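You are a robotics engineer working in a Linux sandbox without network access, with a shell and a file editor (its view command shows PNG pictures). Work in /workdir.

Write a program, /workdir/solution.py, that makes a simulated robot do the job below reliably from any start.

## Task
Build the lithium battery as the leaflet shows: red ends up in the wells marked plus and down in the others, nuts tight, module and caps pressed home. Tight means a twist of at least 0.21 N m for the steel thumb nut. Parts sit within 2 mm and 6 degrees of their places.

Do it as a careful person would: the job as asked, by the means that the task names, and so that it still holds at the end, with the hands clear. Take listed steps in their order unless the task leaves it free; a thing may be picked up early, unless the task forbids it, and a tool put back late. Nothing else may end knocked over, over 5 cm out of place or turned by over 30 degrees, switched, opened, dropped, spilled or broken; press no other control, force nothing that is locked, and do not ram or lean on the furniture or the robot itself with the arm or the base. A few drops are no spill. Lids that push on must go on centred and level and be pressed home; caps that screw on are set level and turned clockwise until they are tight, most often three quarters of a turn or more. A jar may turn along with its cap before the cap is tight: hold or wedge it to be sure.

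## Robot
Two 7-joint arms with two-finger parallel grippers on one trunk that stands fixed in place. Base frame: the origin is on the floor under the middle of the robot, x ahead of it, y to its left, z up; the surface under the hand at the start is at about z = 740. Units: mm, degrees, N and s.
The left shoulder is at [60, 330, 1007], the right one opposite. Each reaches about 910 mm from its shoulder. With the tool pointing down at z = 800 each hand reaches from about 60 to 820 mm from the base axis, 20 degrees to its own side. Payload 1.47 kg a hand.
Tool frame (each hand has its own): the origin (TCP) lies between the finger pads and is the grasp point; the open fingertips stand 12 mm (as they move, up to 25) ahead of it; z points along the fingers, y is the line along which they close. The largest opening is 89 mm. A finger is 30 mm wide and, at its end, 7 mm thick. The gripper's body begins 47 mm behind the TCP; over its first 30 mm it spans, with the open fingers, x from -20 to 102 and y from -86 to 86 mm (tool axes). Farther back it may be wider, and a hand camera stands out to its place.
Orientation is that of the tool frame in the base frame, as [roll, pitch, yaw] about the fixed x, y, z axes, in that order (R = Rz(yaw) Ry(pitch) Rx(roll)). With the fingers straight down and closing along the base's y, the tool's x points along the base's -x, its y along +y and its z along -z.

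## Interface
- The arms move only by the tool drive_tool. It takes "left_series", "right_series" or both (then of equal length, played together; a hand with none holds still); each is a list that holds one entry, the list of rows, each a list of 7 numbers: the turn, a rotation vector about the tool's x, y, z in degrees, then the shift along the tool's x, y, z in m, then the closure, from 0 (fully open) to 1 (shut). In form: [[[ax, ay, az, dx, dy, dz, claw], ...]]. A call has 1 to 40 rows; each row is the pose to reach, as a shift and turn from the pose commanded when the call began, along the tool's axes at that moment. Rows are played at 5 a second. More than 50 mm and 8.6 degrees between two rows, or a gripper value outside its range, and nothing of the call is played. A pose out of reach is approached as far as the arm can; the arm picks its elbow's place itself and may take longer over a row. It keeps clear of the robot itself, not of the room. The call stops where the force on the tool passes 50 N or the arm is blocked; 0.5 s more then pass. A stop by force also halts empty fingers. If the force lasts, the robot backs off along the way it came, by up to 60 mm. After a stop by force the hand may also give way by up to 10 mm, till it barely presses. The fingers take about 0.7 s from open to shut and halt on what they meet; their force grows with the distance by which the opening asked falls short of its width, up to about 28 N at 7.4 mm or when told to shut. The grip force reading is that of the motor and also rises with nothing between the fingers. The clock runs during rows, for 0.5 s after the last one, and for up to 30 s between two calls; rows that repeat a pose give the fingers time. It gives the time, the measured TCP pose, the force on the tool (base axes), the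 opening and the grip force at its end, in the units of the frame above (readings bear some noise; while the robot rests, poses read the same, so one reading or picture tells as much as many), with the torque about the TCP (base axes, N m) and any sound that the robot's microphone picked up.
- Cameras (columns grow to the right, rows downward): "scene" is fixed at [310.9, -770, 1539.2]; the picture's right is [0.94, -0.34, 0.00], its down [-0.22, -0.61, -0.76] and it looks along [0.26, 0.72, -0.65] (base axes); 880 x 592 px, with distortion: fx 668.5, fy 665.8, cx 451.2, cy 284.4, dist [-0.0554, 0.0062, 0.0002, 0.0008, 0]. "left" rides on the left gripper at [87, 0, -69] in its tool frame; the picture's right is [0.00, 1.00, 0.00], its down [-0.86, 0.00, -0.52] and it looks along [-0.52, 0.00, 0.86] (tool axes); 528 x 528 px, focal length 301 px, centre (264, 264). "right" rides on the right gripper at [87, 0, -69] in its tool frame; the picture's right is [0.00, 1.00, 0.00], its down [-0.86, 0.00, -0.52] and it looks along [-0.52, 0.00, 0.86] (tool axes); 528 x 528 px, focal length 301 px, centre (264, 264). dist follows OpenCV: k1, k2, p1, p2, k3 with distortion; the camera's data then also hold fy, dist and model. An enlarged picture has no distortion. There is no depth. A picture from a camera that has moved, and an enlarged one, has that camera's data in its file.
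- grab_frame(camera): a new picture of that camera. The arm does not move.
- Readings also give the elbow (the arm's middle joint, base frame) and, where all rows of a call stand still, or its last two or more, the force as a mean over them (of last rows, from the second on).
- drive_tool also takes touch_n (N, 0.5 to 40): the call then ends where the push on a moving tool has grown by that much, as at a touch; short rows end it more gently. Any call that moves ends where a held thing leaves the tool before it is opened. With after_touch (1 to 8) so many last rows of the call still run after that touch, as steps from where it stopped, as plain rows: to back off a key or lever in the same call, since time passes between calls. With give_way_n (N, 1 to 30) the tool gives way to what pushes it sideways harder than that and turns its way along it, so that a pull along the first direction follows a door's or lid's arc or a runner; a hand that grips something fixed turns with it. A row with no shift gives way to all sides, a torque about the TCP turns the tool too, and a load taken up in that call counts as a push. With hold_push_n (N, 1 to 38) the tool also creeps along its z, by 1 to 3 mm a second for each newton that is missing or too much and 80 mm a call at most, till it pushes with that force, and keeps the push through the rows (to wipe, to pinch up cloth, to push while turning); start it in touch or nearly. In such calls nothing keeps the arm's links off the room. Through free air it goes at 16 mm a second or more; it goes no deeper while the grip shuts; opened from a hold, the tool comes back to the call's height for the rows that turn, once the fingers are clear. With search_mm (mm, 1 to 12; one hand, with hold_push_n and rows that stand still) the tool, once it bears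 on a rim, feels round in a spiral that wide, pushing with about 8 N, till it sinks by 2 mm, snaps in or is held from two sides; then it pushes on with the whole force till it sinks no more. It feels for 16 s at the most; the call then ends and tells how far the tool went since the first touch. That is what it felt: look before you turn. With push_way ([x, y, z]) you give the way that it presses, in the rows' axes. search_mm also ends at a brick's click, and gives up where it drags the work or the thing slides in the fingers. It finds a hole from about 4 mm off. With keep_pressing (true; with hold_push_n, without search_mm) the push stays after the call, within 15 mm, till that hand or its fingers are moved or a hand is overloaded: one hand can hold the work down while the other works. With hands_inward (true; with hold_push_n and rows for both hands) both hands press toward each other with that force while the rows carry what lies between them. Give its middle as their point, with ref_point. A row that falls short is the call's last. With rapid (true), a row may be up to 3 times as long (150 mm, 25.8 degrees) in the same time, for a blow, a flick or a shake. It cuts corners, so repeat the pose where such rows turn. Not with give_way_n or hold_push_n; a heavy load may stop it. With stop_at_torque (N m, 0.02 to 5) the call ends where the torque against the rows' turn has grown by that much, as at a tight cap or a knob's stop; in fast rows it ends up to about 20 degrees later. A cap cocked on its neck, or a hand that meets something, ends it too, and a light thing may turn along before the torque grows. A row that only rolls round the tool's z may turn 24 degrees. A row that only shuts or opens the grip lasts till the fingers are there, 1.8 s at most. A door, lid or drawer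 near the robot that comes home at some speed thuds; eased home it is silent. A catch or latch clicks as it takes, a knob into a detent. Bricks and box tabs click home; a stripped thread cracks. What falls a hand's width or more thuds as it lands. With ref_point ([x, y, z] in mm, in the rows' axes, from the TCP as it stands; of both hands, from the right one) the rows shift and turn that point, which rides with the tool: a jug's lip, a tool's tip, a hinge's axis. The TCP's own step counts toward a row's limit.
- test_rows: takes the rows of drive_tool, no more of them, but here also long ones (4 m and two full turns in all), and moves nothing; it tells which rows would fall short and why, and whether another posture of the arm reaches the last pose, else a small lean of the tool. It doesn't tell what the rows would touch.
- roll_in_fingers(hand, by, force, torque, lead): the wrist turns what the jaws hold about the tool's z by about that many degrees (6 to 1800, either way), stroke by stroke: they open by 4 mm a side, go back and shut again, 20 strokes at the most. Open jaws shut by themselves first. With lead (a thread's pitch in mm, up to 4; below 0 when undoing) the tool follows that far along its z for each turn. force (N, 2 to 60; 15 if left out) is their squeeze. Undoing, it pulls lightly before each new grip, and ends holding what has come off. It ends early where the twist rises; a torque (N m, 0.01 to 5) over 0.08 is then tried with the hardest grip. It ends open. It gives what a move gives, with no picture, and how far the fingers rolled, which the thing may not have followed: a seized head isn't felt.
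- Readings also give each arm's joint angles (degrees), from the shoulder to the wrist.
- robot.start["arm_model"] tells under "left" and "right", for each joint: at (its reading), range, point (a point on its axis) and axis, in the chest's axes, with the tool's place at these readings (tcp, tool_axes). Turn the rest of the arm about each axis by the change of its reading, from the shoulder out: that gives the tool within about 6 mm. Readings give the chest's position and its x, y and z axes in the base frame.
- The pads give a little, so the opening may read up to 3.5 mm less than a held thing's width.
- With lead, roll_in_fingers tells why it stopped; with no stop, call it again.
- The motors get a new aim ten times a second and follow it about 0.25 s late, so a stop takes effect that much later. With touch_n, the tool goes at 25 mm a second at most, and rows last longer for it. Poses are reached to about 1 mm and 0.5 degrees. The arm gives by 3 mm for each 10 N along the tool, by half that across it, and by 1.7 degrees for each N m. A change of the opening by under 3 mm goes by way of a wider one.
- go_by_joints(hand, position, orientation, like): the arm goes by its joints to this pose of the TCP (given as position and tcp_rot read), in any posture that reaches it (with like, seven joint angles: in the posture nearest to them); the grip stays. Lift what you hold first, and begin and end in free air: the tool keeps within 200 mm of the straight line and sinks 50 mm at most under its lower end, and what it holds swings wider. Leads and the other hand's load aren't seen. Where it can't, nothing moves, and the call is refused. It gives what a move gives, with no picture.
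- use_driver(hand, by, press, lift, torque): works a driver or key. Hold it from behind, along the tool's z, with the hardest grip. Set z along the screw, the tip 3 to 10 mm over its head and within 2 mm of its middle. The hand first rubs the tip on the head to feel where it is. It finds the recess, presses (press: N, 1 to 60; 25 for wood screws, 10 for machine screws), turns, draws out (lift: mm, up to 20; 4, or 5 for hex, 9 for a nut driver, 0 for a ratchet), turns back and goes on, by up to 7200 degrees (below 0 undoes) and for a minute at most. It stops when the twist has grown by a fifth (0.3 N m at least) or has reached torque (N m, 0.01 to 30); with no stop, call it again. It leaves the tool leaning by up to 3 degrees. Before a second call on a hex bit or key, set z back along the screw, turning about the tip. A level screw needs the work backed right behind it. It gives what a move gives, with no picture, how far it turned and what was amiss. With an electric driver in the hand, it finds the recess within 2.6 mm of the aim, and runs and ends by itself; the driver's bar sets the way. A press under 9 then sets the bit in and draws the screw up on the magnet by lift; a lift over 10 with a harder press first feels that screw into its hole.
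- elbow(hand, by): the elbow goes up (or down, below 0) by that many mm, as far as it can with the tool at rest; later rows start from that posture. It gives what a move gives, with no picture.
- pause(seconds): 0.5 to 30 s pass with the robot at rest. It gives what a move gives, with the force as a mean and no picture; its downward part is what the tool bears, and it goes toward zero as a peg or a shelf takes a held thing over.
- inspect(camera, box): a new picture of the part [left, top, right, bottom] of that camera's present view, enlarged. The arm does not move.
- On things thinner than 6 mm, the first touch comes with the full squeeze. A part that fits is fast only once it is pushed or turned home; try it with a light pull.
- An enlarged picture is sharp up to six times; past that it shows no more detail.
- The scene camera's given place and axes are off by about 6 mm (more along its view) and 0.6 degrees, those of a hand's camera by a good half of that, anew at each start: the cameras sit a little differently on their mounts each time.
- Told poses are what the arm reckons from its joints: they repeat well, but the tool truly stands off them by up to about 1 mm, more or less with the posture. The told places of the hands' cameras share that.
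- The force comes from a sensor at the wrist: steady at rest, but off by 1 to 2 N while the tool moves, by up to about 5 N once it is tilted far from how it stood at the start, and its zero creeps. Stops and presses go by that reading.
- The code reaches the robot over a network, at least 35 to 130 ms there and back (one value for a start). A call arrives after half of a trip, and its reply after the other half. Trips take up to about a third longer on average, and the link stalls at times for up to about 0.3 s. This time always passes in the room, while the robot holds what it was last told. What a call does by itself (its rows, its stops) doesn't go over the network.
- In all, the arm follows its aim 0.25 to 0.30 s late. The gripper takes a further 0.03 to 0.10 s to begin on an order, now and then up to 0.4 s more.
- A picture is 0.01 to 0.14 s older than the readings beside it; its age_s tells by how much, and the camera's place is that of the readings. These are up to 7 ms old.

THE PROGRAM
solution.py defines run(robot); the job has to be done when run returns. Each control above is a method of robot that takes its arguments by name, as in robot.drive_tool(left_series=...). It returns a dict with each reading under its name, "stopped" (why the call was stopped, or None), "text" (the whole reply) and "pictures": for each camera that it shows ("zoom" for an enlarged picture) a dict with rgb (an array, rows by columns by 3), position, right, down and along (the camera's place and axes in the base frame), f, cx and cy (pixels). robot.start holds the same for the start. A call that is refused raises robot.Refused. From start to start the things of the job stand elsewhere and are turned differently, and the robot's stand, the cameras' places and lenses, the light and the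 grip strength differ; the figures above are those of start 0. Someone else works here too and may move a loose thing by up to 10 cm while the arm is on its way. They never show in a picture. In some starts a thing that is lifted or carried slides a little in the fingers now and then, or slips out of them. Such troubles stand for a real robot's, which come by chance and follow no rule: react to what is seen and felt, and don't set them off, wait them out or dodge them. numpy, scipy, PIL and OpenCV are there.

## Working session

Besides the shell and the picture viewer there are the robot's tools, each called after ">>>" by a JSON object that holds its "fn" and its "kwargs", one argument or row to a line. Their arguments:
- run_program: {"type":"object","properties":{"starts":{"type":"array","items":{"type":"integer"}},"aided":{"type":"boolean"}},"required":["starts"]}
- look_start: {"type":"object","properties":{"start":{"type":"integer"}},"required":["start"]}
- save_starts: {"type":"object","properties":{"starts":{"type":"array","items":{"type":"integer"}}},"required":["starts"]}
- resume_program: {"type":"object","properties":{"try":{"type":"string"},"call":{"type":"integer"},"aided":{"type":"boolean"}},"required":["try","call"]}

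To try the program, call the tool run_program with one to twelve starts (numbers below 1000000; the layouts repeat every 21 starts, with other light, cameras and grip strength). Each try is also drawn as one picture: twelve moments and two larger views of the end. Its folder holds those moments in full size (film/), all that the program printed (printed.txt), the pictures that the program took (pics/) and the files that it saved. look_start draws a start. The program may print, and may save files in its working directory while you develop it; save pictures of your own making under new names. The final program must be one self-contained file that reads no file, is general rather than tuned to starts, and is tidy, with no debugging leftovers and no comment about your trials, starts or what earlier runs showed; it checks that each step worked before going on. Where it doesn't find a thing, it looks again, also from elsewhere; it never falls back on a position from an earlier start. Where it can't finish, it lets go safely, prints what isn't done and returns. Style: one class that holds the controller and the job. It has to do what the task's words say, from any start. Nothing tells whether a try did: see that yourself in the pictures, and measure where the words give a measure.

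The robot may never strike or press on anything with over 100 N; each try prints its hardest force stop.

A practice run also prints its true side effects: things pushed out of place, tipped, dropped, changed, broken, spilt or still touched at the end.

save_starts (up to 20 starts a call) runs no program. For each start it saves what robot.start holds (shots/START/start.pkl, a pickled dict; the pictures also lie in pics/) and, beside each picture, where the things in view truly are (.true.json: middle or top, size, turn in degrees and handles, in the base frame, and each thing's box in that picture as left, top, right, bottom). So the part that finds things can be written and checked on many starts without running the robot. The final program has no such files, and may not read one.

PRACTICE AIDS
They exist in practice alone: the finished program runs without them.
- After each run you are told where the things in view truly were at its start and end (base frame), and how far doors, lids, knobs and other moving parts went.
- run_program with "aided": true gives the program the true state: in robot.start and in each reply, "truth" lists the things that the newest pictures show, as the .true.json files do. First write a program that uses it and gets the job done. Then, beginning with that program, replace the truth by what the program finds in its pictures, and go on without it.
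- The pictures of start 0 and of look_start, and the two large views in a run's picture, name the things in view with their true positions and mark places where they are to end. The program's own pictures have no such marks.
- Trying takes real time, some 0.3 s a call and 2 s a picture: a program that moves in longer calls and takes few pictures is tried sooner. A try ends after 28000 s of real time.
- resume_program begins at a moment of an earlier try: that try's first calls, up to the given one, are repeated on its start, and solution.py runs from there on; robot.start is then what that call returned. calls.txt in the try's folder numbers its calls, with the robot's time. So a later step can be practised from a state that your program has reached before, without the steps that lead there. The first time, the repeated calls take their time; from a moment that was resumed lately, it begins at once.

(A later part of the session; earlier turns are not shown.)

```bash
cd /workdir; ls; ls src dev runs | head -150; wc -l src/*.py
```

```text
dev
pics
runs
shots
solution.py
src
start0
view
dev:
base.py
both.sh
build.py
built.py
ds.py
ed.py
fake.py
geo.py
kin.py
lay.py
meas.py
meas2.py
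meas3.py
model.py
mont.py
mv.py
off.py
p1.py
p2.py
p3.py
p4.py
p5.py
p6.py
p7.py
rv.py
st0.pkl
st1.pkl
st10.pkl
st11.pkl
st12.pkl
st13.pkl
st14.pkl
st15.pkl
st16.pkl
st17.pkl
st18.pkl
st19.pkl
st2.pkl
st20.pkl
st3.pkl
st4.pkl
st5.pkl
st6.pkl
st7.pkl
st8.pkl
st9.pkl
sv0.pkl
sv1.pkl
sv10.pkl
sv11.pkl
sv12.pkl
sv13.pkl
sv14.pkl
sv15.pkl
sv16.pkl
sv17.pkl
sv18.pkl
sv19.pkl
sv2.pkl
sv20.pkl
sv3.pkl
sv4.pkl
sv5.pkl
sv6.pkl
sv7.pkl
sv8.pkl
sv9.pkl
t1.py
t10.py
t11.py
t12.py
t13.py
t2.py
t3.py
t4.py
t5.py
t6.py
t7.py
t8.py
t9.py
trace.py
tune.py
u1.py
u2.py
u3.py
u4.py
u5.py
u6.py
x1.py
x2.py
x3.py
x4.py
x5.py
xp.py
y1.py
y2.py

runs:
003_start2
004_start0
005_start0
006_start1
007_start16
008_start17
008_start7
009_start17
009_start18
009_start19
009_start5
009_start6
009_start7
010_start105
010_start106
010_start107
010_start108
010_start109
010_start110
010_start111
010_start112
010_start113
010_start114
010_start115
010_start116
011_start117
011_start118
011_start119
011_start120
011_start121
011_start122
011_start123
011_start124
011_start125
012_start16
013_start16
014_start16
015_start16
016_start16
017_start16
018_start16
019_start16
020_start16
021_start0
021_start1
021_start10
021_start12
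021_start13
021_start16
021_start19
021_start2
  307 src/a_head.py
  161 src/a_more.py
  116 src/b_core.py
  165 src/c_sight.py
   86 src/d_find.py
  141 src/e_look.py
  121 src/f_plan.py
  357 src/g_job.py
 1454 total
```

```bash
cd /workdir; cat src/a_head.py src/a_more.py
```

```text
"""Builds the lithium battery of the leaflet with a two-armed robot.

Every part is a small model of boxes and rods.  The hand cameras find the parts
by their outlines; a planner picks the hand, the grip and, where a part lies the
wrong way or too far off, a place to set it down and take it anew.  Each step is
checked by touch, sound or sight before the next one begins.

Lengths are in mm, angles in degrees, poses are 4 x 4 matrices.
"""
from types import SimpleNamespace as Record

import cv2
import numpy as np
from scipy.spatial.transform import Rotation

X, Y, Z = np.eye(3)
TABLE, TRAY_TOP, CRUISE, WIDEST = 740.0, 751.0, 885.0, 88.9
HANDS = ("left", "right")
OTHER = dict(zip(HANDS, HANDS[::-1]))
# How far a pose may be off, as shifts and turns: of a thing that rests on the floor, and of any other.
RESTING, LOOSE = (9, 9, 0.1, 0.1, 0.1, 12), (9, 9, 6, 12, 12, 12)
# The same in the tool's axes: of a part as it was gripped, and of one that has slid between the pads.
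GRIPPED, SLID = (2, 0.5, 0.3, 0.5, 2, 0.5), (9, 0.5, 9, 1, 15, 1)
GIVE = np.array([0.15, 0.15, 0.3])  # of the arm, in mm per N along the tool's axes
NUDGES = 1.2 * np.array([0 * X, 0 * X, X, -X, Y, -Y])


def frame(turn=(0, 0, 0), shift=(0, 0, 0)):
    """Poses from rotation vectors and shifts."""
    turn, shift = np.broadcast_arrays(np.asarray(turn, float), np.asarray(shift, float))
    pose = np.zeros(turn.shape[:-1] + (4, 4))
    matrices = Rotation.from_rotvec(np.radians(turn.reshape(-1, 3))).as_matrix()
    pose[..., :3, :3] = matrices.reshape(turn.shape + (3,))
    pose[..., :3, 3] = shift
    pose[..., 3, 3] = 1
    return pose


def turned(axis, angles):
    return frame(np.multiply.outer(angles, axis))


def shifted(shift):
    return frame(shift=shift)


def raised(pose, height):
    return shifted(height * Z) @ pose


def inverse(pose):
    result = np.array(pose)
    result[..., :3, :3] = np.swapaxes(pose[..., :3, :3], -1, -2)
    result[..., :3, 3] = -(result[..., :3, :3] @ pose[..., :3, 3:])[..., 0]
    return result


def spun(pose, vectors):
    return vectors @ np.swapaxes(pose[..., :3, :3], -1, -2)


def placed(pose, points):
    offset = pose[..., :3, 3]
    return spun(pose, points) + (offset if pose.ndim == 2 else offset[..., None, :])


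def turn_of(pose):
    return np.degrees(Rotation.from_matrix(pose[..., :3, :3]).as_rotvec())


def length(vectors):
    return np.linalg.norm(vectors, axis=-1)


def angle_between(a, b):
    return np.degrees(np.arccos(np.clip((a * b).sum(-1), -1, 1)))


def lattice(*ranges):
    return np.stack(np.meshgrid(*ranges, indexing="ij"), -1).reshape(-1, len(ranges))


def about(pose, turn, point):
    """The pose after a turn (base axes) about a point."""
    return frame(turn, point) @ shifted(-np.asarray(point)) @ pose


def tool_at(position, heading=0.0, tilt=0.0):
    """Fingers down with the camera toward the heading; a tilt swings the fingertips that way."""
    return shifted(position) @ turned(Z, heading) @ turned(Y, -tilt) @ turned(X, 180)


def levelled(pose, height):
    return frame(np.degrees(np.arctan2(pose[1, 0], pose[0, 0])) * Z, (*pose[:2, 3], height))


def camera_of(picture):
    return np.vstack([np.column_stack([picture[key] for key in ("right", "down", "along", "position")]), (0, 0, 0, 1)])


# ---------------------------------------------------------------- shapes
# A colour is the direction, in log RGB, in which a face differs from what lies beside it.
RED, BLUE, GREEN = np.array([[1.4, -1.4, 0], [-1.6, 0, 1.6], [-2, 2, 0]])
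YELLOW, LIGHT = np.array([[-1.5, 3, -1.5], [0.8, 0.8, 0.8]])
DARK, UNWOODEN, ANY = -LIGHT, 1.6 * BLUE, np.zeros(3)


def edge(points, normal, hidden, outward, colour, radius=0.0):
    """Edge samples of a face.  They show while its normal faces the camera and `hidden` does not."""
    tangent = np.cross(normal, outward) if np.any(normal) else outward
    columns = np.broadcast_arrays(points, tangent, normal, hidden, colour)
    return np.hstack([*columns, np.full((len(points), 1), radius)])


def spread(extent):
    count = int(np.clip(0.75 * extent ** 0.7, 1, 26))
    return ((np.arange(count) + 0.5) / count - 0.5) * extent


def block(x, y, z0, z1, size_x, size_y, sides=None, top=None, rounding=0.0):
    """A box, or a flat mark where z0 == z1; `sides` colours its outline, `top` its upper face."""
    centre, half = np.array([x, y, (z0 + z1) / 2]), np.array([size_x, size_y, z1 - z0]) / 2
    core, samples = half - rounding, []
    for i, j, s, t in lattice(range(3), range(3), (1, -1), (1, -1)):
        marked = top is not None and (i, s) == (2, 1)
        if i != j and (marked or sides is not None):
            normal, outward, k = s * np.eye(3)[i], t * np.eye(3)[j], 3 - i - j
            points = centre + core * (normal + outward) + np.outer(spread(2 * core[k]), np.eye(3)[k])
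            samples.append(edge(points, normal, outward * (not marked), outward, top if marked else sides, rounding))
    return [[*centre, *half, 0]] * bool(z1 > z0), samples


def rod(x, y, z0, z1, diameter, sides=None, top=None, bottom=None, rounding=(0.0, 0.0)):
    """An upright cylinder, or a round mark where z0 == z1; `rounding` is for its lower and upper rim."""
    centre, radius = np.array([x, y, (z0 + z1) / 2]), diameter / 2
    angles = np.linspace(0, 2 * np.pi, int(np.clip(diameter, 10, 24)), endpoint=False)
    radial, samples = np.c_[np.cos(angles), np.sin(angles), 0 * angles], []
    for normal, face, fillet in ((-Z, bottom, rounding[0]), (Z, top, rounding[1])):
        points = centre + radial * (radius - fillet) + normal * ((z1 - z0) / 2 - fillet)
        if face is not None:
            samples.append(edge(points, normal, 0 * Z, radial, face, fillet))
        elif sides is not None:
            samples.append(edge(points, normal, radial, radial, sides, fillet))
        if sides is not None:
            samples.append(edge(points, radial, normal, normal, sides, fillet))
            axis = centre + np.outer(spread(z1 - z0 - 2 * max(rounding)), Z)
            samples.append(edge(axis, 0 * Z, 0 * Z, normal, sides, radius))
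    return [[*centre, radius, radius, (z1 - z0) / 2, 1]] * bool(z1 > z0), samples


def skin(solids, spacing):
    """Points on the surfaces of solids."""
    clouds = []
    for *centre, a, b, c, is_rod in solids:
        half = np.array([a, b, c])
        points = lattice(*[np.linspace(-1, 1, int(np.ceil(2 * h / spacing)) + 1) for h in half])
        points = points[abs(points).max(1) == 1]
        if is_rod:
            points[:, :2] *= (abs(points[:, :2]).max(1) / (length(points[:, :2]) + 1e-9))[:, None]
        clouds.append(centre + points * half)
    return np.vstack(clouds)


def shape(pieces, rests=None, step=5.0, cue=None, rotary=False):
    """A model.  It is looked for in its `rests` (turns), every `step` mm where its middle shows the `cue`."""
    solids = np.array([solid for piece in pieces for solid in piece[0]], float)
    samples = np.vstack([rows for piece in pieces for rows in piece[1]])
    hull = skin(solids, max(4, solids[:, 3:6].max() / 12))
    return Record(solids=solids, samples=samples, hull=hull, size=length(hull).max(),
                  corners=[skin([solid], 12 if solid[6] else 999) for solid in solids],
                  rests=rests, step=step, cue=cue, rotary=rotary)


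def rolled(rolls, count, widest=180):
    """Turns by each roll about y and then by `count` yaws."""
    yaws = np.linspace(-widest, widest, count, endpoint=False)
    return (turned(Z, yaws)[:, None] @ turned(Y, np.array(rolls, float))).reshape(-1, 4, 4)


ENDWISE = turned(Y, np.array([0.0, 180.0]))
# Wells in the leaflet's order, back row first: x, y and whether the red end is up.
WELLS = [(33 - 66 * row, 100 - 40 * i, (i + row) % 2 == 0) for row in range(2) for i in range(6)]
WELL_FLOOR, LID_SEAT, STUD_Y, STUD_TOP = 9.0, 71.0, 137.0, 95.0
CONNECTOR_TOP, TERMINALS = 27.5, {"black cap": (-33, 98), "red cap": (-33, -98)}


def well_signs(x, y, plus):
    z = WELL_FLOOR + 0.6
    if plus:
        return [rod(x, y, z, z, 26, top=RED), block(x, y, z, z, 4, 16, top=LIGHT), block(x, y, z, z, 16, 4, top=LIGHT)]
    return [rod(x, y, z, z, 26, top=LIGHT), block(x, y, z, z, 4, 16, top=DARK)]


def cap(colour):
    return shape([rod(0, 0, -10, 9.6, 19.7, colour, rounding=(1.3, 3)), rod(0, 0, -10, -10, 10.5, bottom=DARK)],
                 np.r_[ENDWISE, rolled([90], 12)], 4, colour, rotary=True)


SHAPES = {
    "tray": shape([block(0, 0, 0, 11, 340, 720), block(0, 0, 11, 11, 320, 700, top=UNWOODEN)]
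                  + [rod(x, y, 11, 17, 42.3, top=-UNWOODEN) for x, y in lattice((-95, -29, 37, 103), (201, 263, 325))]
                  + [block(x, -296, 11, 23, 6, 80, top=-UNWOODEN) for x in (88, 110)]
                  + [block(x, -200, 11, 33, 24, 24) for x in (-60, 80)],
                  rolled([0], 12, 24), 12),
    "leaflet": shape([([], block(0, 0, 0, 320, 4, 410, UNWOODEN)[1])]
                     + [block(0, 0, z, z + 20, 4, 410) for z in range(0, 320, 20)], rolled([30], 10, 25), 16),
    "holder": shape([block(0, 0, 0, 6, 116, 310, DARK), block(-36, -136, 6, 6, 36, 30, top=RED),
                     block(0, 0, 6, WELL_FLOOR, 106, 240)]
                    + [block(x, 0, 6, 27.5, 3.5, 240) for x in (-51.25, -14.75, 14.75, 51.25)]
                    + [block(x, y, 6, 27.5, 40, 7) for x, y in lattice((33, -33), np.linspace(-120, 120, 7))]
                    + [block(0, y, 6, 40, 12, 16) for y in (98, -98)]
                    + [rod(0, y, 6, STUD_TOP, 8) for y in (STUD_Y, -STUD_Y)]
                    + [sign for well in WELLS for sign in well_signs(*well)],
                    rolled([0], 20, 50), 7),
    "lid": shape([block(0, 0, 8, 13, 106, 310, DARK), block(0, 0, 13, CONNECTOR_TOP, 24, 60, top=LIGHT),
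                  block(0, 11, CONNECTOR_TOP, CONNECTOR_TOP, 4.2, 18.2, top=DARK),
                  block(0, -14, CONNECTOR_TOP, CONNECTOR_TOP, 4.2, 10.2, top=DARK),
                  rod(-33, -98, 13, 14.5, 28, top=RED), rod(-33, 98, 13, 14.5, 28, top=ANY)]
                 + [block(x, 0, 0, 8, 2, 310) for x in (52, -52)]
                 + [block(x, y, 14, 14, 16, 56, top=LIGHT) for x, y in ((33, 80), (33, 0), (33, -80), (-33, 40), (-33, -40))]
                 + [rod(0, y, 13, 13, 9.6, top=DARK) for y in (STUD_Y, -STUD_Y)]
                 + [rod(x, y, 14.5, 30, 9, ANY, rounding=(0, 1.2)) for x, y in TERMINALS.values()],
                 rolled([0], 60), 8, LIGHT),
    "divider": shape([block(0, 0, -33, 33, 2, 200, YELLOW)], rolled([0], 60, 90), 5),
    "cell": shape([rod(0, 0, -35, 26.5, 32.2, BLUE, rounding=(1.1, 0)), rod(0, 0, 26.5, 34.8, 32.5, RED, rounding=(0, 0.9)),
                   rod(0, 0, 35.3, 35.3, 12.8, top=-RED), rod(0, 0, -35.3, -35.3, 27.5, bottom=ANY)],
                  np.r_[ENDWISE, rolled([90], 20)], 6, BLUE, rotary=True),
    "module": shape([block(0, 0, -8, 8, 29.6, 67.6, GREEN, rounding=1.2), block(0, -22, 8, 8, 22.2, 16.2, top=-GREEN),
                     block(0, 11, -18, -8, 3.8, 18, DARK), block(0, -14, -18, -8, 3.8, 10, DARK)],
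                    np.concatenate([rolled([0, 36, -36, 90, -90, 180], 24)]
                                   + [rolled([0], 24) @ turned(X, pitch) for pitch in (25, -25)]), 5, GREEN),
    "red cap": cap(RED),
    "black cap": cap(DARK),
    "nut": shape([rod(0, 0, -1, 11, 27.2, ANY, top=ANY), rod(0, 0, -11, -1, 16, ANY, bottom=ANY),
                  rod(0, 0, 11, 11, 8.6, top=DARK), rod(0, 0, -11, -11, 8.6, bottom=DARK)],
                 np.r_[ENDWISE, rolled([90, 65], 12)], 4, ANY, rotary=True),
    "stud": shape([rod(0, 0, -10, 0, 8, LIGHT, rounding=(0, 1.4))], rotary=True),
}
COUNTS = {"tray": 1, "leaflet": 1, "holder": 1, "lid": 1, "divider": 1, "cell": 12,
          "module": 1, "red cap": 1, "black cap": 1, "nut": 2}


def fingertip(gap):
    """How far the fingertips stand ahead of the TCP."""
    return np.sqrt(55 ** 2 - (gap / 2 - 9) ** 2) - 30.04


def finger_solids(gap):
    tip, inner = fingertip(gap), gap / 2
    return np.array([block(0, side * (inner + y), tip - z0, tip - z1, width, thick)[0][0] for side in (1, -1)
                     for y, z0, z1, width, thick in ((3.5, 38, 0, 30, 7), (10, 38, 10, 16, 6))])


def hand_solids(gap):
    """The gripper without its fingers: links, body, camera and wrist."""
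    tip, inner = fingertip(gap), gap / 2
    links = [block(0, side * (inner + y), tip - z0, tip - z1, 24, thick) for side in (1, -1)
             for y, z0, z1, thick in ((14, 50, 26, 22), (18, 62, 38, 36), (22, 80, 50, 52))]
    body = [block(7, 0, -80, -47, 56, 104), block(-43, 0, -115, -80, 26, 34), block(96, 0, -98, -64, 36, 26),
            block(-1, 0, -155, -80, 74, 104), block(60, 0, -128, -88, 50, 16), rod(0, 0, -290, -155, 90)]
    return np.array([piece[0][0] for piece in links + body])


def entry(solids, origin, direction, shrink=0.0):
    """For each solid and ray, after how many direction lengths the ray enters it (inf if it misses)."""
    solids = solids[:, None]
    origin, half = origin - solids[..., :3], np.maximum(solids[..., 3:6] - shrink, 0.1)
    direction = np.where(abs(direction) < 1e-9, 1e-9, direction)
    near, far = (-half * np.sign(direction) - origin) / direction, (half * np.sign(direction) - origin) / direction
    near, far = near.max(-1), far.min(-1)
    a = (direction[..., :2] ** 2).sum(-1)
    middle = -(origin[..., :2] * direction[..., :2]).sum(-1) / a
    spare = half[..., 0] ** 2 - ((origin[..., :2] + middle[..., None] * direction[..., :2]) ** 2).sum(-1)
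    chord = np.where(solids[..., 6] > 0, np.sign(spare) * np.sqrt(abs(spare) / a), np.inf)
    near, far = np.maximum(near, middle - chord), np.minimum(far, middle + chord)
    return np.where((near < far) & (far > 0), near, np.inf)


# ---------------------------------------------------------------- heights
GRID_ORIGIN, GRID_SIZE = np.array([-100, -900]), np.array([1300, 1800])


def relief_of(things):
    """The heights of things on a 1 mm grid over the workplace, kept by the margin they are widened by."""
    tops = [placed(thing.pose, corners) for thing in things for corners in thing.shape.corners]
    heights = np.full(GRID_SIZE, TABLE, np.float32)
    for points in sorted(tops, key=lambda points: points[:, 2].max()):
        polygon = cv2.convexHull(((points[:, :2] - GRID_ORIGIN)[:, ::-1] * 8).astype(np.int32))
        cv2.fillConvexPoly(heights, polygon, points[:, 2].max(), shift=3)
    return {0: heights}


def under(relief, points, margin=0):
    """The greatest height within `margin` of each point."""
    if margin not in relief:
        form = cv2.MORPH_ELLIPSE if margin < 10 else cv2.MORPH_RECT
        relief[margin] = cv2.dilate(relief[0], cv2.getStructuringElement(form, (2 * margin + 1,) * 2))
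    cells = np.clip((points[..., :2] - GRID_ORIGIN + 0.5).astype(int), 0, GRID_SIZE - 1)
    return relief[margin][cells[..., 0], cells[..., 1]]


def clearance(relief, poses, points, margin):
    """For each pose, how far the points that ride with it are above everything."""
    batches = (placed(batch, points) for batch in np.array_split(poses, len(poses) // 500 + 1))
    return np.concatenate([(cloud[..., 2] - under(relief, cloud, margin)).min(-1) for cloud in batches])


# ---------------------------------------------------------------- grips
def hand_points(*gaps):
    """Points on the hand at each of these openings."""
    return Record(tips=skin(finger_solids(gaps[0])[::2], 99), fingers=skin(np.vstack([*map(finger_solids, gaps)]), 7),
                  front=skin(np.r_[hand_solids(gaps[0])[:6], hand_solids(gaps[-1])[:9]], 14),
                  back=skin(hand_solids(0)[9:], 24))


def pinch(kind, closings, width, face, enough, depths, sides=(0,), turns=np.arange(0, 360, 7.5), spare=10.0, cost=0.0):
    """The tool poses, in a part's axes, that pinch it along the y axes of the `closings`, and what each costs.

    `face` is the extent in x and z of what the pads can press on, `enough` the share of it that holds well.
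    """
    contacts = lattice(*[np.linspace(-0.5, 0.5, min(int(size) + 1, 41)) * size for size in (face[0], 0, face[1])])
    body, tip, grips, costs = skin(SHAPES[kind].solids, 5), fingertip(width), [], []
    depth, side = lattice(depths, sides).T[..., None]
    for closing in closings:
        for turn in turned(Y, np.array(turns, float)):
            x, _, z = spun(inverse(turn), contacts).T
            end = z.min() + depth
            middle = (x * (z < end)).sum(1, keepdims=True) / (z < end).sum(1, keepdims=True) + side
            hold = ((abs(x - middle) < 14) & (z < end - 0.5) & (z > end - 38)).mean(1) / enough
            tools = closing @ turn @ shifted(np.c_[middle, 0 * end, end - tip])
            u, v, w = np.moveaxis(placed(inverse(tools), body), -1, 0)
            on_palm = w < np.where(abs(u) < 45, tip - 50, -55)
            on_finger = (abs(v) > width / 2 + 0.6) & (abs(u) < 17) & (w < tip + 1.5)
            good = (hold > 0.25) & ~(on_palm | on_finger).any(1)
            grips.append(tools[good])
            costs.append((cost + 10 * (1 - np.minimum(hold, 1)) ** 2 + (side[:, 0] / 14) ** 2 - 0.2 * np.minimum(hold, 1.3))[good])
    return Record(width=width, opening=width + spare, grips=np.concatenate(grips), costs=np.concatenate(costs),
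                  points=hand_points(width, width + spare))


def both_ways(turn=(0, 0, 0), shift=(0, 0, 0)):
    return frame(turn, shift) @ turned(Z, np.array([0.0, 180.0]))


def small_pinches(kind, middle, width, height, enough):
    """Plain pinches of a small round part, and finely spaced ones by a corner of the pads that can turn it over."""
    alike = kind, [shifted(middle * Z)], width, (0, height), enough
    return [pinch(*alike, (6, 9, 12, 15, 19), (-7, 0, 7)),
            pinch(*alike, np.arange(4, 17, 1.5), np.arange(-13, 14, 2), lattice((30, 60), (0, 90, 180, 270)).sum(1))]


PINCHES = {
    "cell": [pinch("cell", [frame()], 32, (0, 68), 0.32, (14, 19, 25, 33, 42), (-10, 0, 10)),
             pinch("cell", both_ways(90 * X), 70, (20, 20), 0.8, (16, 19), turns=[0], spare=12, cost=1)],
    "divider": [pinch("divider", both_ways(90 * Z), 2, (30, 66), 0.2, (11, 14, 17, 20), spare=8)],
    "lid": [pinch("lid", both_ways(shift=20.25 * Z), 60, (24, 14.5), 0.8, (10, 12.5)),
            pinch("lid", both_ways(90 * Z, 20.25 * Z), 24, (30, 14.5), 0.8, (10, 12.5), cost=3)],
    "module": [pinch("module", both_ways(90 * Z), 29.6, (40, 16), 0.55, (10, 14, 18, 24), (-8, 0, 8)),
               pinch("module", both_ways(), 67.6, (29.6, 16), 0.75, (10, 14, 18, 24), (-8, 0, 8))],
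    "nut": small_pinches("nut", 5, 27.2, 12, 0.9),
    **{kind: small_pinches(kind, 0, 19.7, 18, 0.7) for kind in TERMINALS},
}
# The turns that leave a part as it was, and those in which it can be set down on the way.
TWINS = {kind: turned(Z, np.arange(0.0, 360, 15 if SHAPES[kind].rotary else 180 if kind == "divider" else 360))
         for kind in PINCHES}
PARK_TURNS = {**{kind: np.r_[ENDWISE, rolled([90], 8)] for kind in PINCHES}, "divider": np.zeros((0, 4, 4)),
              "lid": rolled([0], 8), "module": rolled([36, -36, 90, -90, 180], 8)}
# How far the hand may lean, and how far the part may be off the hand's axis, when a part goes into its place.
LEAN_LIMITS = {"cell": (31, 99), "divider": (23, 99), "lid": (16, 99), "module": (23, 7), "nut": (3, 1),
               "red cap": (23, 9), "black cap": (23, 9)}


REGRIP_COST = 4.0
# The thumb nuts: their thread, a stroke of the wrist, the fingers' opening, and the twist aimed at in N m.
PITCH, THREAD_LENGTH, STROKE, NUT_OPENING, TIGHT = 1.25, 7.7, 238.0, 37.0, 0.3


# Where each part goes, in the holder's axes and in the leaflet's order.
SEATS = ([("cell", shifted([x, y, WELL_FLOOR + 35]) @ ENDWISE[int(not red_up)]) for x, y, red_up in WELLS]
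         + [("divider", shifted(42 * Z)), ("lid", shifted(LID_SEAT * Z))]
         + [("nut", shifted([0, y, LID_SEAT + 24])) for y in (STUD_Y, -STUD_Y)]
         + [("module", shifted((LID_SEAT + CONNECTOR_TOP + 8) * Z))]
         + [(kind, shifted([x, y, LID_SEAT + 24.5])) for kind, (x, y) in TERMINALS.items()])


def joined(base, part, pose):
    """The model of a base with an upright or upturned part fixed on it, with the edges that show from above."""
    solids, samples = part.solids.copy(), part.samples.copy()
    solids[:, :3], samples[:, :3] = placed(pose, solids[:, :3]), placed(pose, samples[:, :3])
    samples[:, 3:12] = spun(pose, samples[:, 3:12].reshape(-1, 3)).reshape(-1, 9)
    showing = np.isinf(entry(solids, base.samples[:, :3], Z, -0.5)).all(0)
    return shape([(base.solids, [base.samples[showing]]), (solids, [samples[samples[:, 8] > 0.5]])], base.rests, base.step)


# ---------------------------------------------------------------- arms
# Balls that cover the hand, and the radii of all the points that `bones` gives.
HAND_BALLS = np.array([(0, 0, -230, 60), (0, 0, -130, 60), (0, 0, -10, 45), (95, 0, -80, 30), (0, 65, -60, 30), (0, -65, -60, 30)])
GIRTHS = np.r_[[60] * 7, HAND_BALLS[:, 3]]


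def link_moves(arm, joints):
    """How each link has moved from where the arm's model has it."""
    moves = frame((joints - arm.at)[..., None] * arm.axes, arm.points) @ shifted(-arm.points)
    for i in range(1, 7):
        moves[..., i, :, :] = moves[..., i - 1, :, :] @ moves[..., i, :, :]
    return moves


def tool_of(arm, joints):
    return link_moves(arm, joints)[..., 6, :, :] @ arm.tool


def bones(arm, joints):
    """Points along the forearm, the last of them the wrist, and then in the hand."""
    moves, elbow, wrist = link_moves(arm, joints), arm.points[3], arm.points[5]
    forearm = np.r_[elbow + np.outer((110, -110), arm.axes[3]), np.linspace(elbow, wrist, 5)]
    return np.concatenate([placed(moves[:, 3], forearm), placed(moves[:, 6] @ arm.tool, HAND_BALLS[:, :3])], 1)


def arm_of(model, chest):
    """An arm's chain, with the measures that it has when all joints read zero."""
    tool = shifted(model["tcp"])
    tool[:3, :3] = Rotation.from_matrix(np.transpose(model["tool_axes"])).as_matrix()
    axes = spun(chest, np.array(model["axis"]))
    arm = Record(at=np.array(model["at"]), points=placed(chest, np.array(model["point"])),
                 axes=axes / length(axes)[:, None], tool=chest @ tool, mirror=np.sign(axes[0, 2]))
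    moves = link_moves(arm, np.zeros(7))
    elbow, wrist = (placed(moves[i], arm.points[i]) for i in (3, 5))
    arm.upper, arm.fore = elbow - arm.points[1], wrist - elbow
    arm.wrist = placed(inverse(moves[6] @ arm.tool), wrist)
    arm.rest = postures(arm, tool_at(arm.points[1] * (0, 1.1, 0) + (340, 0, 1170)))
    forearm = bones(arm, arm.rest[None])[0]
    arm.resting = np.r_[forearm, np.linspace(arm.points[1] - 250 * Z, arm.points[1], 4), [(arm.points[1] + forearm[2]) / 2]]
    return arm


def postures(arm, tools):
    """Joint angles for tool poses, with the third joint at zero so that the elbow stands up; nan if out of reach."""
    x, y, z, position = np.moveaxis(tools[..., :3, :], -1, 0)
    upper, fore = length(arm.upper), length(arm.fore)
    hub = position + arm.wrist[2] * z - arm.points[1]
    pointing, outward = hub * (1, 1, 0), 0 * hub
    for _ in range(8):
        last, outward = outward, pointing - (pointing * z).sum(-1, keepdims=True) * z
        outward /= length(outward)[..., None] + 1e-9
        wrist = hub + arm.wrist[0] * outward
        span, bearing = length(wrist), np.arctan2(wrist[..., 1], wrist[..., 0])
        slope = np.arccos(wrist[..., 2] / span)
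        shoulder = slope - np.arccos(np.clip((upper ** 2 + span ** 2 - fore ** 2) / (2 * upper * span), -1, 1))
        forearm = slope + np.arccos(np.clip((fore ** 2 + span ** 2 - upper ** 2) / (2 * fore * span), -1, 1))
        shoulder, forearm = shoulder - np.arctan2(*arm.upper[::2]), forearm - np.arctan2(*arm.fore[::2])
        pointing = np.stack([np.sin(forearm) * np.cos(bearing), np.sin(forearm) * np.sin(bearing), np.cos(forearm)], -1)
    level, hinge = np.stack([-np.sin(bearing), np.cos(bearing), 0 * bearing], -1), np.cross(outward, z)
    twist = np.arctan2((np.cross(level, hinge) * pointing).sum(-1), (level * hinge).sum(-1))
    bend, roll = np.arccos((pointing * z).sum(-1)), np.arctan2(-(outward * y).sum(-1), (outward * x).sum(-1))
    joints = np.degrees(np.stack([arm.mirror * bearing, shoulder, 0 * span, forearm - shoulder,
                                  arm.mirror * twist, bend, arm.mirror * roll], -1))
    within = (joints > (-100, -70, -1, 36, -115, 12, -135)) & (joints < (100, 100, 1, 174, 115, 135, 135))
    return np.where((within.all(-1) & (angle_between(last, outward) < 1))[..., None], joints, np.nan)


class Trouble(Exception):
    """A step did not go as planned."""


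class BatteryBuilder:
    """The controller of both arms and the job that it does."""
```

```bash
cd /workdir; cat src/b_core.py src/c_sight.py
```

```text
    def __init__(self, robot):
        self.robot, self.readings = robot, dict(robot.start)
        chest = shifted(robot.start["chest position"])
        chest[:3, :3] = np.transpose(robot.start["chest axes"])
        self.arms, self.eye, self.mount, self.opening, self.aimed = {}, {}, {}, {}, {}
        self.bias, self.settled, self.snaps = {hand: np.zeros(3) for hand in HANDS}, False, 0
        for self.hand in HANDS:
            picture = robot.start["pictures"][self.hand]
            self.arms[self.hand] = arm_of(robot.start["arm_model"][self.hand], chest)
            self.eye[self.hand] = Record(pose=inverse(self.tool()) @ camera_of(picture), f=picture["f"],
                                         half=len(picture["rgb"]) / 2)
            self.mount[self.hand], self.opening[self.hand], self.aimed[self.hand] = np.eye(4), WIDEST, self.tool()
        self.things, self.shapes, self.to_come = [], dict(SHAPES), dict(COUNTS)
        self.load, self.holder, self.walls = None, None, np.full(2, np.inf)
        self.failures, self.surveys, self.done = [], 0, []

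    # ------------------------------------------------------------ motion of the working hand

    def read(self, name):
        return np.array(self.readings[f"{self.hand}_{name}"], float)

    def tool(self):
        return frame(Rotation.from_euler("xyz", self.read("tcp_rot"), degrees=True).as_rotvec(degrees=True),
                     self.read("position") + self.bias[self.hand])

    def call(self, control, aim=None, may_stop=False, **arguments):
        """Uses a control, keeps track of aim and load, and raises Trouble if the call is refused or cut short."""
        try:
            reply = getattr(self.robot, control)(**arguments)
        except self.robot.Refused as refusal:
            raise Trouble(f"{control} was refused: {refusal}")
        self.readings.update(reply)
        self.snaps += "heard: snap" in reply["text"]
        self.settled = aim is None
        if reply["stopped"] or "hold_push_n" in arguments:
            aim = self.tool() @ shifted(-GIVE * (self.read("ft_force") @ self.tool()[:3, :3]))
        if aim is not None:
            self.aimed[self.hand] = aim
        if self.load:
            self.load.thing.pose = self.tool() @ self.load.pose
            if self.read("finger_gap") < self.load.way.width - 6 or "left the" in str(reply["stopped"]):
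                lost, self.load = self.load.thing, None
                self.forget(lost)
                raise Trouble(f"the {lost.kind} slipped out of the fingers")
        if reply["stopped"] and not may_stop:
            raise Trouble(f"the {self.hand} hand was stopped: {reply['stopped']}")
        return reply

    def drive(self, rows, gap=None, **options):
        """Plays rows of turns and shifts (mm) from the pose aimed at last, with an opening of the fingers."""
        gap = self.opening[self.hand] = self.opening[self.hand] if gap is None else gap
        series = [[*np.multiply(row, [1, 1, 1, 1e-3, 1e-3, 1e-3]).tolist(), float(1 - gap / WIDEST)] for row in rows]
        aim = self.aimed[self.hand] @ frame(rows[-1][:3], rows[-1][3:])
        return self.call("drive_tool", aim, bool(options), **{f"{self.hand}_series": [series]}, **options)

    def move(self, *tools, step=45.0, dwell=0, **options):
        """Drives the tool along straight lines through the poses, `step` mm a row."""
        rows, last = [], np.eye(4)
        for pose in inverse(self.aimed[self.hand]) @ np.array(tools):
            turn, shift = turn_of(inverse(last) @ pose), pose[:3, 3] - last[:3, 3]
            shares = np.linspace(0, 1, int(max(length(shift) / step, length(turn) / 8)) + 2)[1:, None]
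            between, last = shifted(shares * shift) @ last @ frame(shares * turn), pose
            rows += [*np.c_[turn_of(between), between[:, :3, 3]]]
        return self.drive(rows + rows[-1:] * dwell, **options)

    def feel(self, *tools, force=4, step=4.5):
        """Moves slowly through the poses till something is touched; returns how far above the last one it ends."""
        self.move(*tools, step=step, touch_n=force)
        return self.tool()[2, 3] - tools[-1][2, 3]

    def press(self, force, **options):
        """Pushes straight down with a force, and eases off again."""
        self.drive(np.zeros((6, 6)), hold_push_n=force, push_way=(-self.tool()[2, :3]).tolist(), **options)
        self.move(self.tool())

    def open_to(self, gap):
        if gap != self.opening[self.hand]:
            self.drive(np.zeros((1, 6)), gap)

    def go(self, joints, tool=None):
        tool = tool_of(self.arms[self.hand], joints) if tool is None else tool
        self.call("go_by_joints", tool, hand=self.hand, position=(tool[:3, 3] - self.bias[self.hand]).tolist(),
                  like=joints.tolist(), orientation=Rotation.from_matrix(tool[:3, :3]).as_euler("xyz", degrees=True).tolist())

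    def outside(self):
        """Points on the hand and its load, in the tool's axes."""
        points = hand_points(float(self.read("finger_gap")))
        load = [placed(self.load.pose, self.load.thing.shape.hull)] if self.load else []
        return np.vstack([points.fingers, points.front, points.back, *load])

    def travel(self, tool):
        """Goes to a tool pose through free air, in an arch if the straight way is too low."""
        arm, start = self.arms[self.hand], self.read("joint angles")
        end, points, relief = postures(arm, tool), self.outside(), self.relief_without(self.load and self.load.thing)
        if np.isnan(end[0]):
            raise Trouble(f"the {self.hand} hand cannot reach {tool[:3, 3].round()}")
        routes, margins = [[]] + [[(start + end) / 2 - arch * np.eye(7)[1]] for arch in (6, 14, 26)], []
        for route in routes:
            path = np.linspace([start, *route], [*route, end], 70).reshape(-1, 7)
            margins.append(min(14, clearance(relief, tool_of(arm, path), points, 12).min(),
                               self.room(self.hand, path, relief).min() + 25))
        if max(margins) < 0:
            raise Trouble(f"no free way leads to {tool[:3, 3].round()}")
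        for joints in routes[np.argmax(margins)]:
            self.go(joints)
        self.go(end, tool)

    def rest(self):
        self.travel(tool_of(self.arms[self.hand], self.arms[self.hand].rest))

    def use(self, hand):
        """Makes a hand the working one; the other goes to rest."""
        if hand != self.hand:
            self.rest()
            self.hand = hand

    # ------------------------------------------------------------ sight

    def make_view(self, picture, hand, tool, gap):
        """A picture in log RGB with its camera's pose; the hand's own pixels are blanked."""
        view = Record(hand=hand, tool=tool, told=camera_of(picture), f=float(picture["f"]), centre=np.float32([picture["cx"], picture["cy"]]) - 0.5,
                      image=np.log(cv2.GaussianBlur(picture["rgb"].astype(np.float32), (0, 0), 0.8) + 10))
        solids = np.r_[finger_solids(gap), hand_solids(gap)[:7]] + [0, 0, 0, 1, 1, 1, 0]
        return self.blanked(view, [placed(tool, skin([solid], 8)) for solid in solids])

    def blanked(self, view, clouds):
        """The view without the pixels that clouds of points span."""
        blank, back = np.zeros(view.image.shape[:2], np.uint8), inverse(self.camera(view))
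        for points in clouds:
            points = placed(back, points)
            pixels = np.clip(self.pixels(view, points[points[:, 2] > 10]), -3e4, 3e4)
            if len(pixels):
                cv2.fillConvexPoly(blank, cv2.convexHull(pixels.astype(np.int32)), 1)
        return Record(**{**vars(view), "image": np.where(blank[..., None], np.float32(np.nan), view.image)})

    def camera(self, view):
        return view.told @ self.mount[view.hand]

    @staticmethod
    def pixels(view, points):
        return points[..., :2] * (view.f / np.maximum(points[..., 2:], 1e-3)) + view.centre

    def colours(self, view, points):
        """The picture's log RGB at points in the camera's axes; nan where it shows nothing."""
        pixels = self.pixels(view, points.reshape(-1, 3)).astype(np.float32)
        padded = np.resize(np.clip(pixels, -9, 9999), (len(pixels) // 1024 + 1, 1024, 2))
        values = cv2.remap(view.image, padded, None, cv2.INTER_LINEAR, borderValue=(np.nan,) * 3)
        return values.reshape(-1, 3)[:len(pixels)].reshape(points.shape)

    def hidden(self, view, points, things):
        """Which points lie behind the things."""
        eye, covered = self.camera(view)[:3, 3], np.zeros(len(points), bool)
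        for thing in things:
            back = inverse(thing.pose)
            covered |= (entry(thing.shape.solids, placed(back, eye), spun(back, points - eye), 0.5) < 1).any(0)
        return covered

    @staticmethod
    def outline(samples, eyes):
        """For eyes in a shape's axes: which samples show, where, and their outward directions."""
        point, tangent, normal, behind = (samples[:, i:i + 3] for i in (0, 3, 6, 9))
        sight = eyes[..., None, :] - point
        shows = ((sight * normal).sum(-1) >= 0) & ((sight * behind).sum(-1) <= 0)
        outward = np.cross(tangent, sight)
        outward /= length(outward)[..., None] + 1e-9
        return shows, point + outward * samples[:, 15:], outward

    @staticmethod
    def contrast(step, colour):
        """How well steps in relative brightness per channel go with the colours of their edges."""
        along = np.einsum("...i,...i", step, np.float32(colour))
        if colour.any(-1).all():
            return along
        return np.where(colour.any(-1), along, 1.5 * np.sqrt(np.einsum("...i,...i", step, step)))

    def evidence(self, model, turns, spots, views, reach):
        """How well the outline stands out for each spot and turn, comparing points `reach` inside and outside it."""
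        samples = model.samples[np.linspace(0, len(model.samples) - 1, min(len(model.samples), 160)).astype(int)]
        (total, count), tiles = np.zeros((2, len(spots), len(turns))), (spots[:, :2] // 80) @ [1, 1000]
        for view in views:
            back = inverse(self.camera(view))
            centres, local = placed(back, spots).astype(np.float32), back @ turns
            local[:, :3, 3] -= back[:3, 3]
            aside = abs(self.pixels(view, centres) - len(view.image) / 2).max(1)
            inside = aside < len(view.image) / 2 + view.f * model.size / abs(centres[:, 2])
            for tile in np.unique(tiles[inside]):
                batch = np.flatnonzero(inside & (tiles == tile))
                eyes = inverse(shifted(centres[batch].mean(0)) @ local)[:, :3, 3]
                shows, points, outward = self.outline(samples, eyes)
                eyes = eyes[np.nonzero(shows)[0]]
                shows[shows] = (entry(model.solids[:4], eyes, points[shows] - eyes, 0.5) > 1).all(0)
                rows, columns = np.nonzero(shows)
                points, outward = placed(local, points)[shows], spun(local, outward)[shows]
                inner, outer = (self.colours(view, centres[batch, None] + np.float32(points + side * outward))
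                                for side in (-reach, reach))
                gain = np.clip(self.contrast(inner - outer, samples[columns, 12:15]), 0, 1)
                per_turn = np.eye(len(turns), dtype=np.float32)[rows]
                total[batch] += np.nan_to_num(gain) @ per_turn
                count[batch] += np.isfinite(gain) @ per_turn
        return total / (count + 0.4 * len(samples))

    def match_edges(self, thing, view, reach, visible):
        """Looks across the outline for the picture's edges: points, directions, offsets, strengths, pixel sizes."""
        camera = self.camera(view)
        shows, points, outward = self.outline(thing.shape.samples, placed(inverse(thing.pose), camera[:3, 3]))
        shows &= visible
        points, outward = placed(thing.pose, points[shows]), spun(thing.pose, outward[shows])
        local, across = placed(inverse(camera), points), spun(inverse(camera), outward)
        pixel = abs(local[:, 2]) / view.f
        stride = np.maximum(reach / 10, 0.4 * pixel)[:, None]
        steps = np.arange(-13, 14)
        profile = np.exp(self.colours(view, local[:, None] + (stride * steps)[..., None] * across[:, None]))
        seen = np.isfinite(profile[:, 9:18]).all((1, 2))
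        profile, stride = profile[seen], stride[seen]
        change = (profile[:, :-4] - profile[:, 4:]) / np.nanmean(profile, 1, keepdims=True)
        strength = np.nan_to_num(self.contrast(change, thing.shape.samples[shows][seen][:, None, 12:15]))
        before, at, after = strength[:, :-2], strength[:, 1:-1], strength[:, 2:]
        peaks = np.where((at >= before) & (at >= after), np.clip(at, 0, 0.8) / (1 + (steps[3:-3] / 8) ** 2), 0)
        pick = np.arange(len(peaks)), peaks.argmax(1)
        between = (before - after)[pick] / np.minimum(2 * (before - 2 * at + after)[pick], -1e-6)
        offset = (steps[3:-3][pick[1]] + np.clip(between, -0.5, 0.5)) * stride[:, 0]
        return points[seen], outward[seen], offset, np.clip((peaks[pick] - 0.05) / 0.15, 0, 1), pixel[seen]

    def unhidden(self, thing, view, others):
        eye = placed(inverse(thing.pose), self.camera(view)[:3, 3])
        shows, points, _ = self.outline(thing.shape.samples, eye)
        points = placed(thing.pose, points)
        shows &= np.isfinite(self.colours(view, placed(inverse(self.camera(view)), points))[:, 0])
        if shows.any():
            near = [t for t in others if t is not thing
                    and length(t.pose[:2, 3] - thing.pose[:2, 3]) < t.shape.size + thing.shape.size + 100]
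            shows[shows] = ~self.hidden(view, points[shows], near + [thing])
        return shows

    def fit(self, things, views, reach, doubt=(20, 20, 20, 20, 20, 20), axes=np.eye(4), hand=None):
        """Draws the things' outlines onto the pictures' edges, and with `hand` corrects that camera's mount too.

        `doubt` says how far each pose may be off: shifts and turns about the given axes.
        Each thing gets its `quality` (the share of its outline found), `seen` and `merit`.
        """
        starts, size = [thing.pose for thing in things], 6 * len(things) + 6
        stiffness = np.kron(np.eye(2), axes[:3, :3]) @ np.diag(np.array(doubt, float) ** -2) @ np.kron(np.eye(2), axes[:3, :3].T)
        reaches = [reach, reach] + list(np.geomspace(reach, 0.8, int(1.5 * np.log2(reach)) + 2)[1:])
        for turn, reach in enumerate(reaches + [0.8]):
            if turn in (0, len(reaches) - 1):
                visible = [[self.unhidden(thing, view, self.things) for view in views] for thing in things]
            rows, found = [np.zeros((0, size + 3))], [[np.zeros(0)] for _ in things]
            for i, thing in enumerate(things):
                for view, mask in zip(views, visible[i]):
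                    if not mask.any():
                        continue
                    points, outward, offset, strength, pixel = self.match_edges(thing, view, reach, mask)
                    row = np.zeros((len(points), size + 3))
                    row[:, 6 * i:6 * i + 6] = np.c_[outward, np.radians(np.cross(points - thing.pose[:3, 3], outward))]
                    if view.hand == hand:
                        back = inverse(self.camera(view))
                        across = spun(back, outward)
                        row[:, -9:-3] = -np.c_[across, np.radians(np.cross(placed(back, points), across))]
                    row[:, -3:] = np.c_[offset, strength, np.hypot(0.6 * pixel, 0.15)]
                    rows.append(row)
                    found[i].append(strength * (abs(offset) < 0.45 + 1.2 * pixel))
            if turn == len(reaches):
                break
            rows = np.vstack(rows)
            slope, (offset, strength, noise) = rows[:, :-3], rows[:, -3:].T
            prior, pull = np.eye(size) * 1e-2, np.zeros(size)
            for i, (thing, start) in enumerate(zip(things, starts)):
                part = slice(6 * i, 6 * i + 6)
                prior[part, part] = 10 * stiffness
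                pull[part] = 10 * stiffness @ np.r_[start[:3, 3] - thing.pose[:3, 3], turn_of(start @ inverse(thing.pose))]
            step, noise = np.zeros(size), np.maximum(noise, reach / 5)
            for _ in range(5):
                weight = strength / (noise ** 2 + (offset - slope @ step) ** 2)
                step = np.linalg.solve(slope.T * weight @ slope + prior, slope.T @ (weight * offset) + pull)
            for thing, move in zip(things, step.reshape(-1, 6)):
                thing.pose = shifted(move[:3]) @ about(thing.pose, move[3:], thing.pose[:3, 3])
            if hand:
                self.mount[hand] = self.mount[hand] @ frame(step[-3:], step[-6:-3])
        for thing, hits in zip(things, map(np.concatenate, found)):
            thing.seen, thing.quality, thing.merit = len(hits), hits.sum() / max(len(hits), 1), (hits - 0.4).sum()
```

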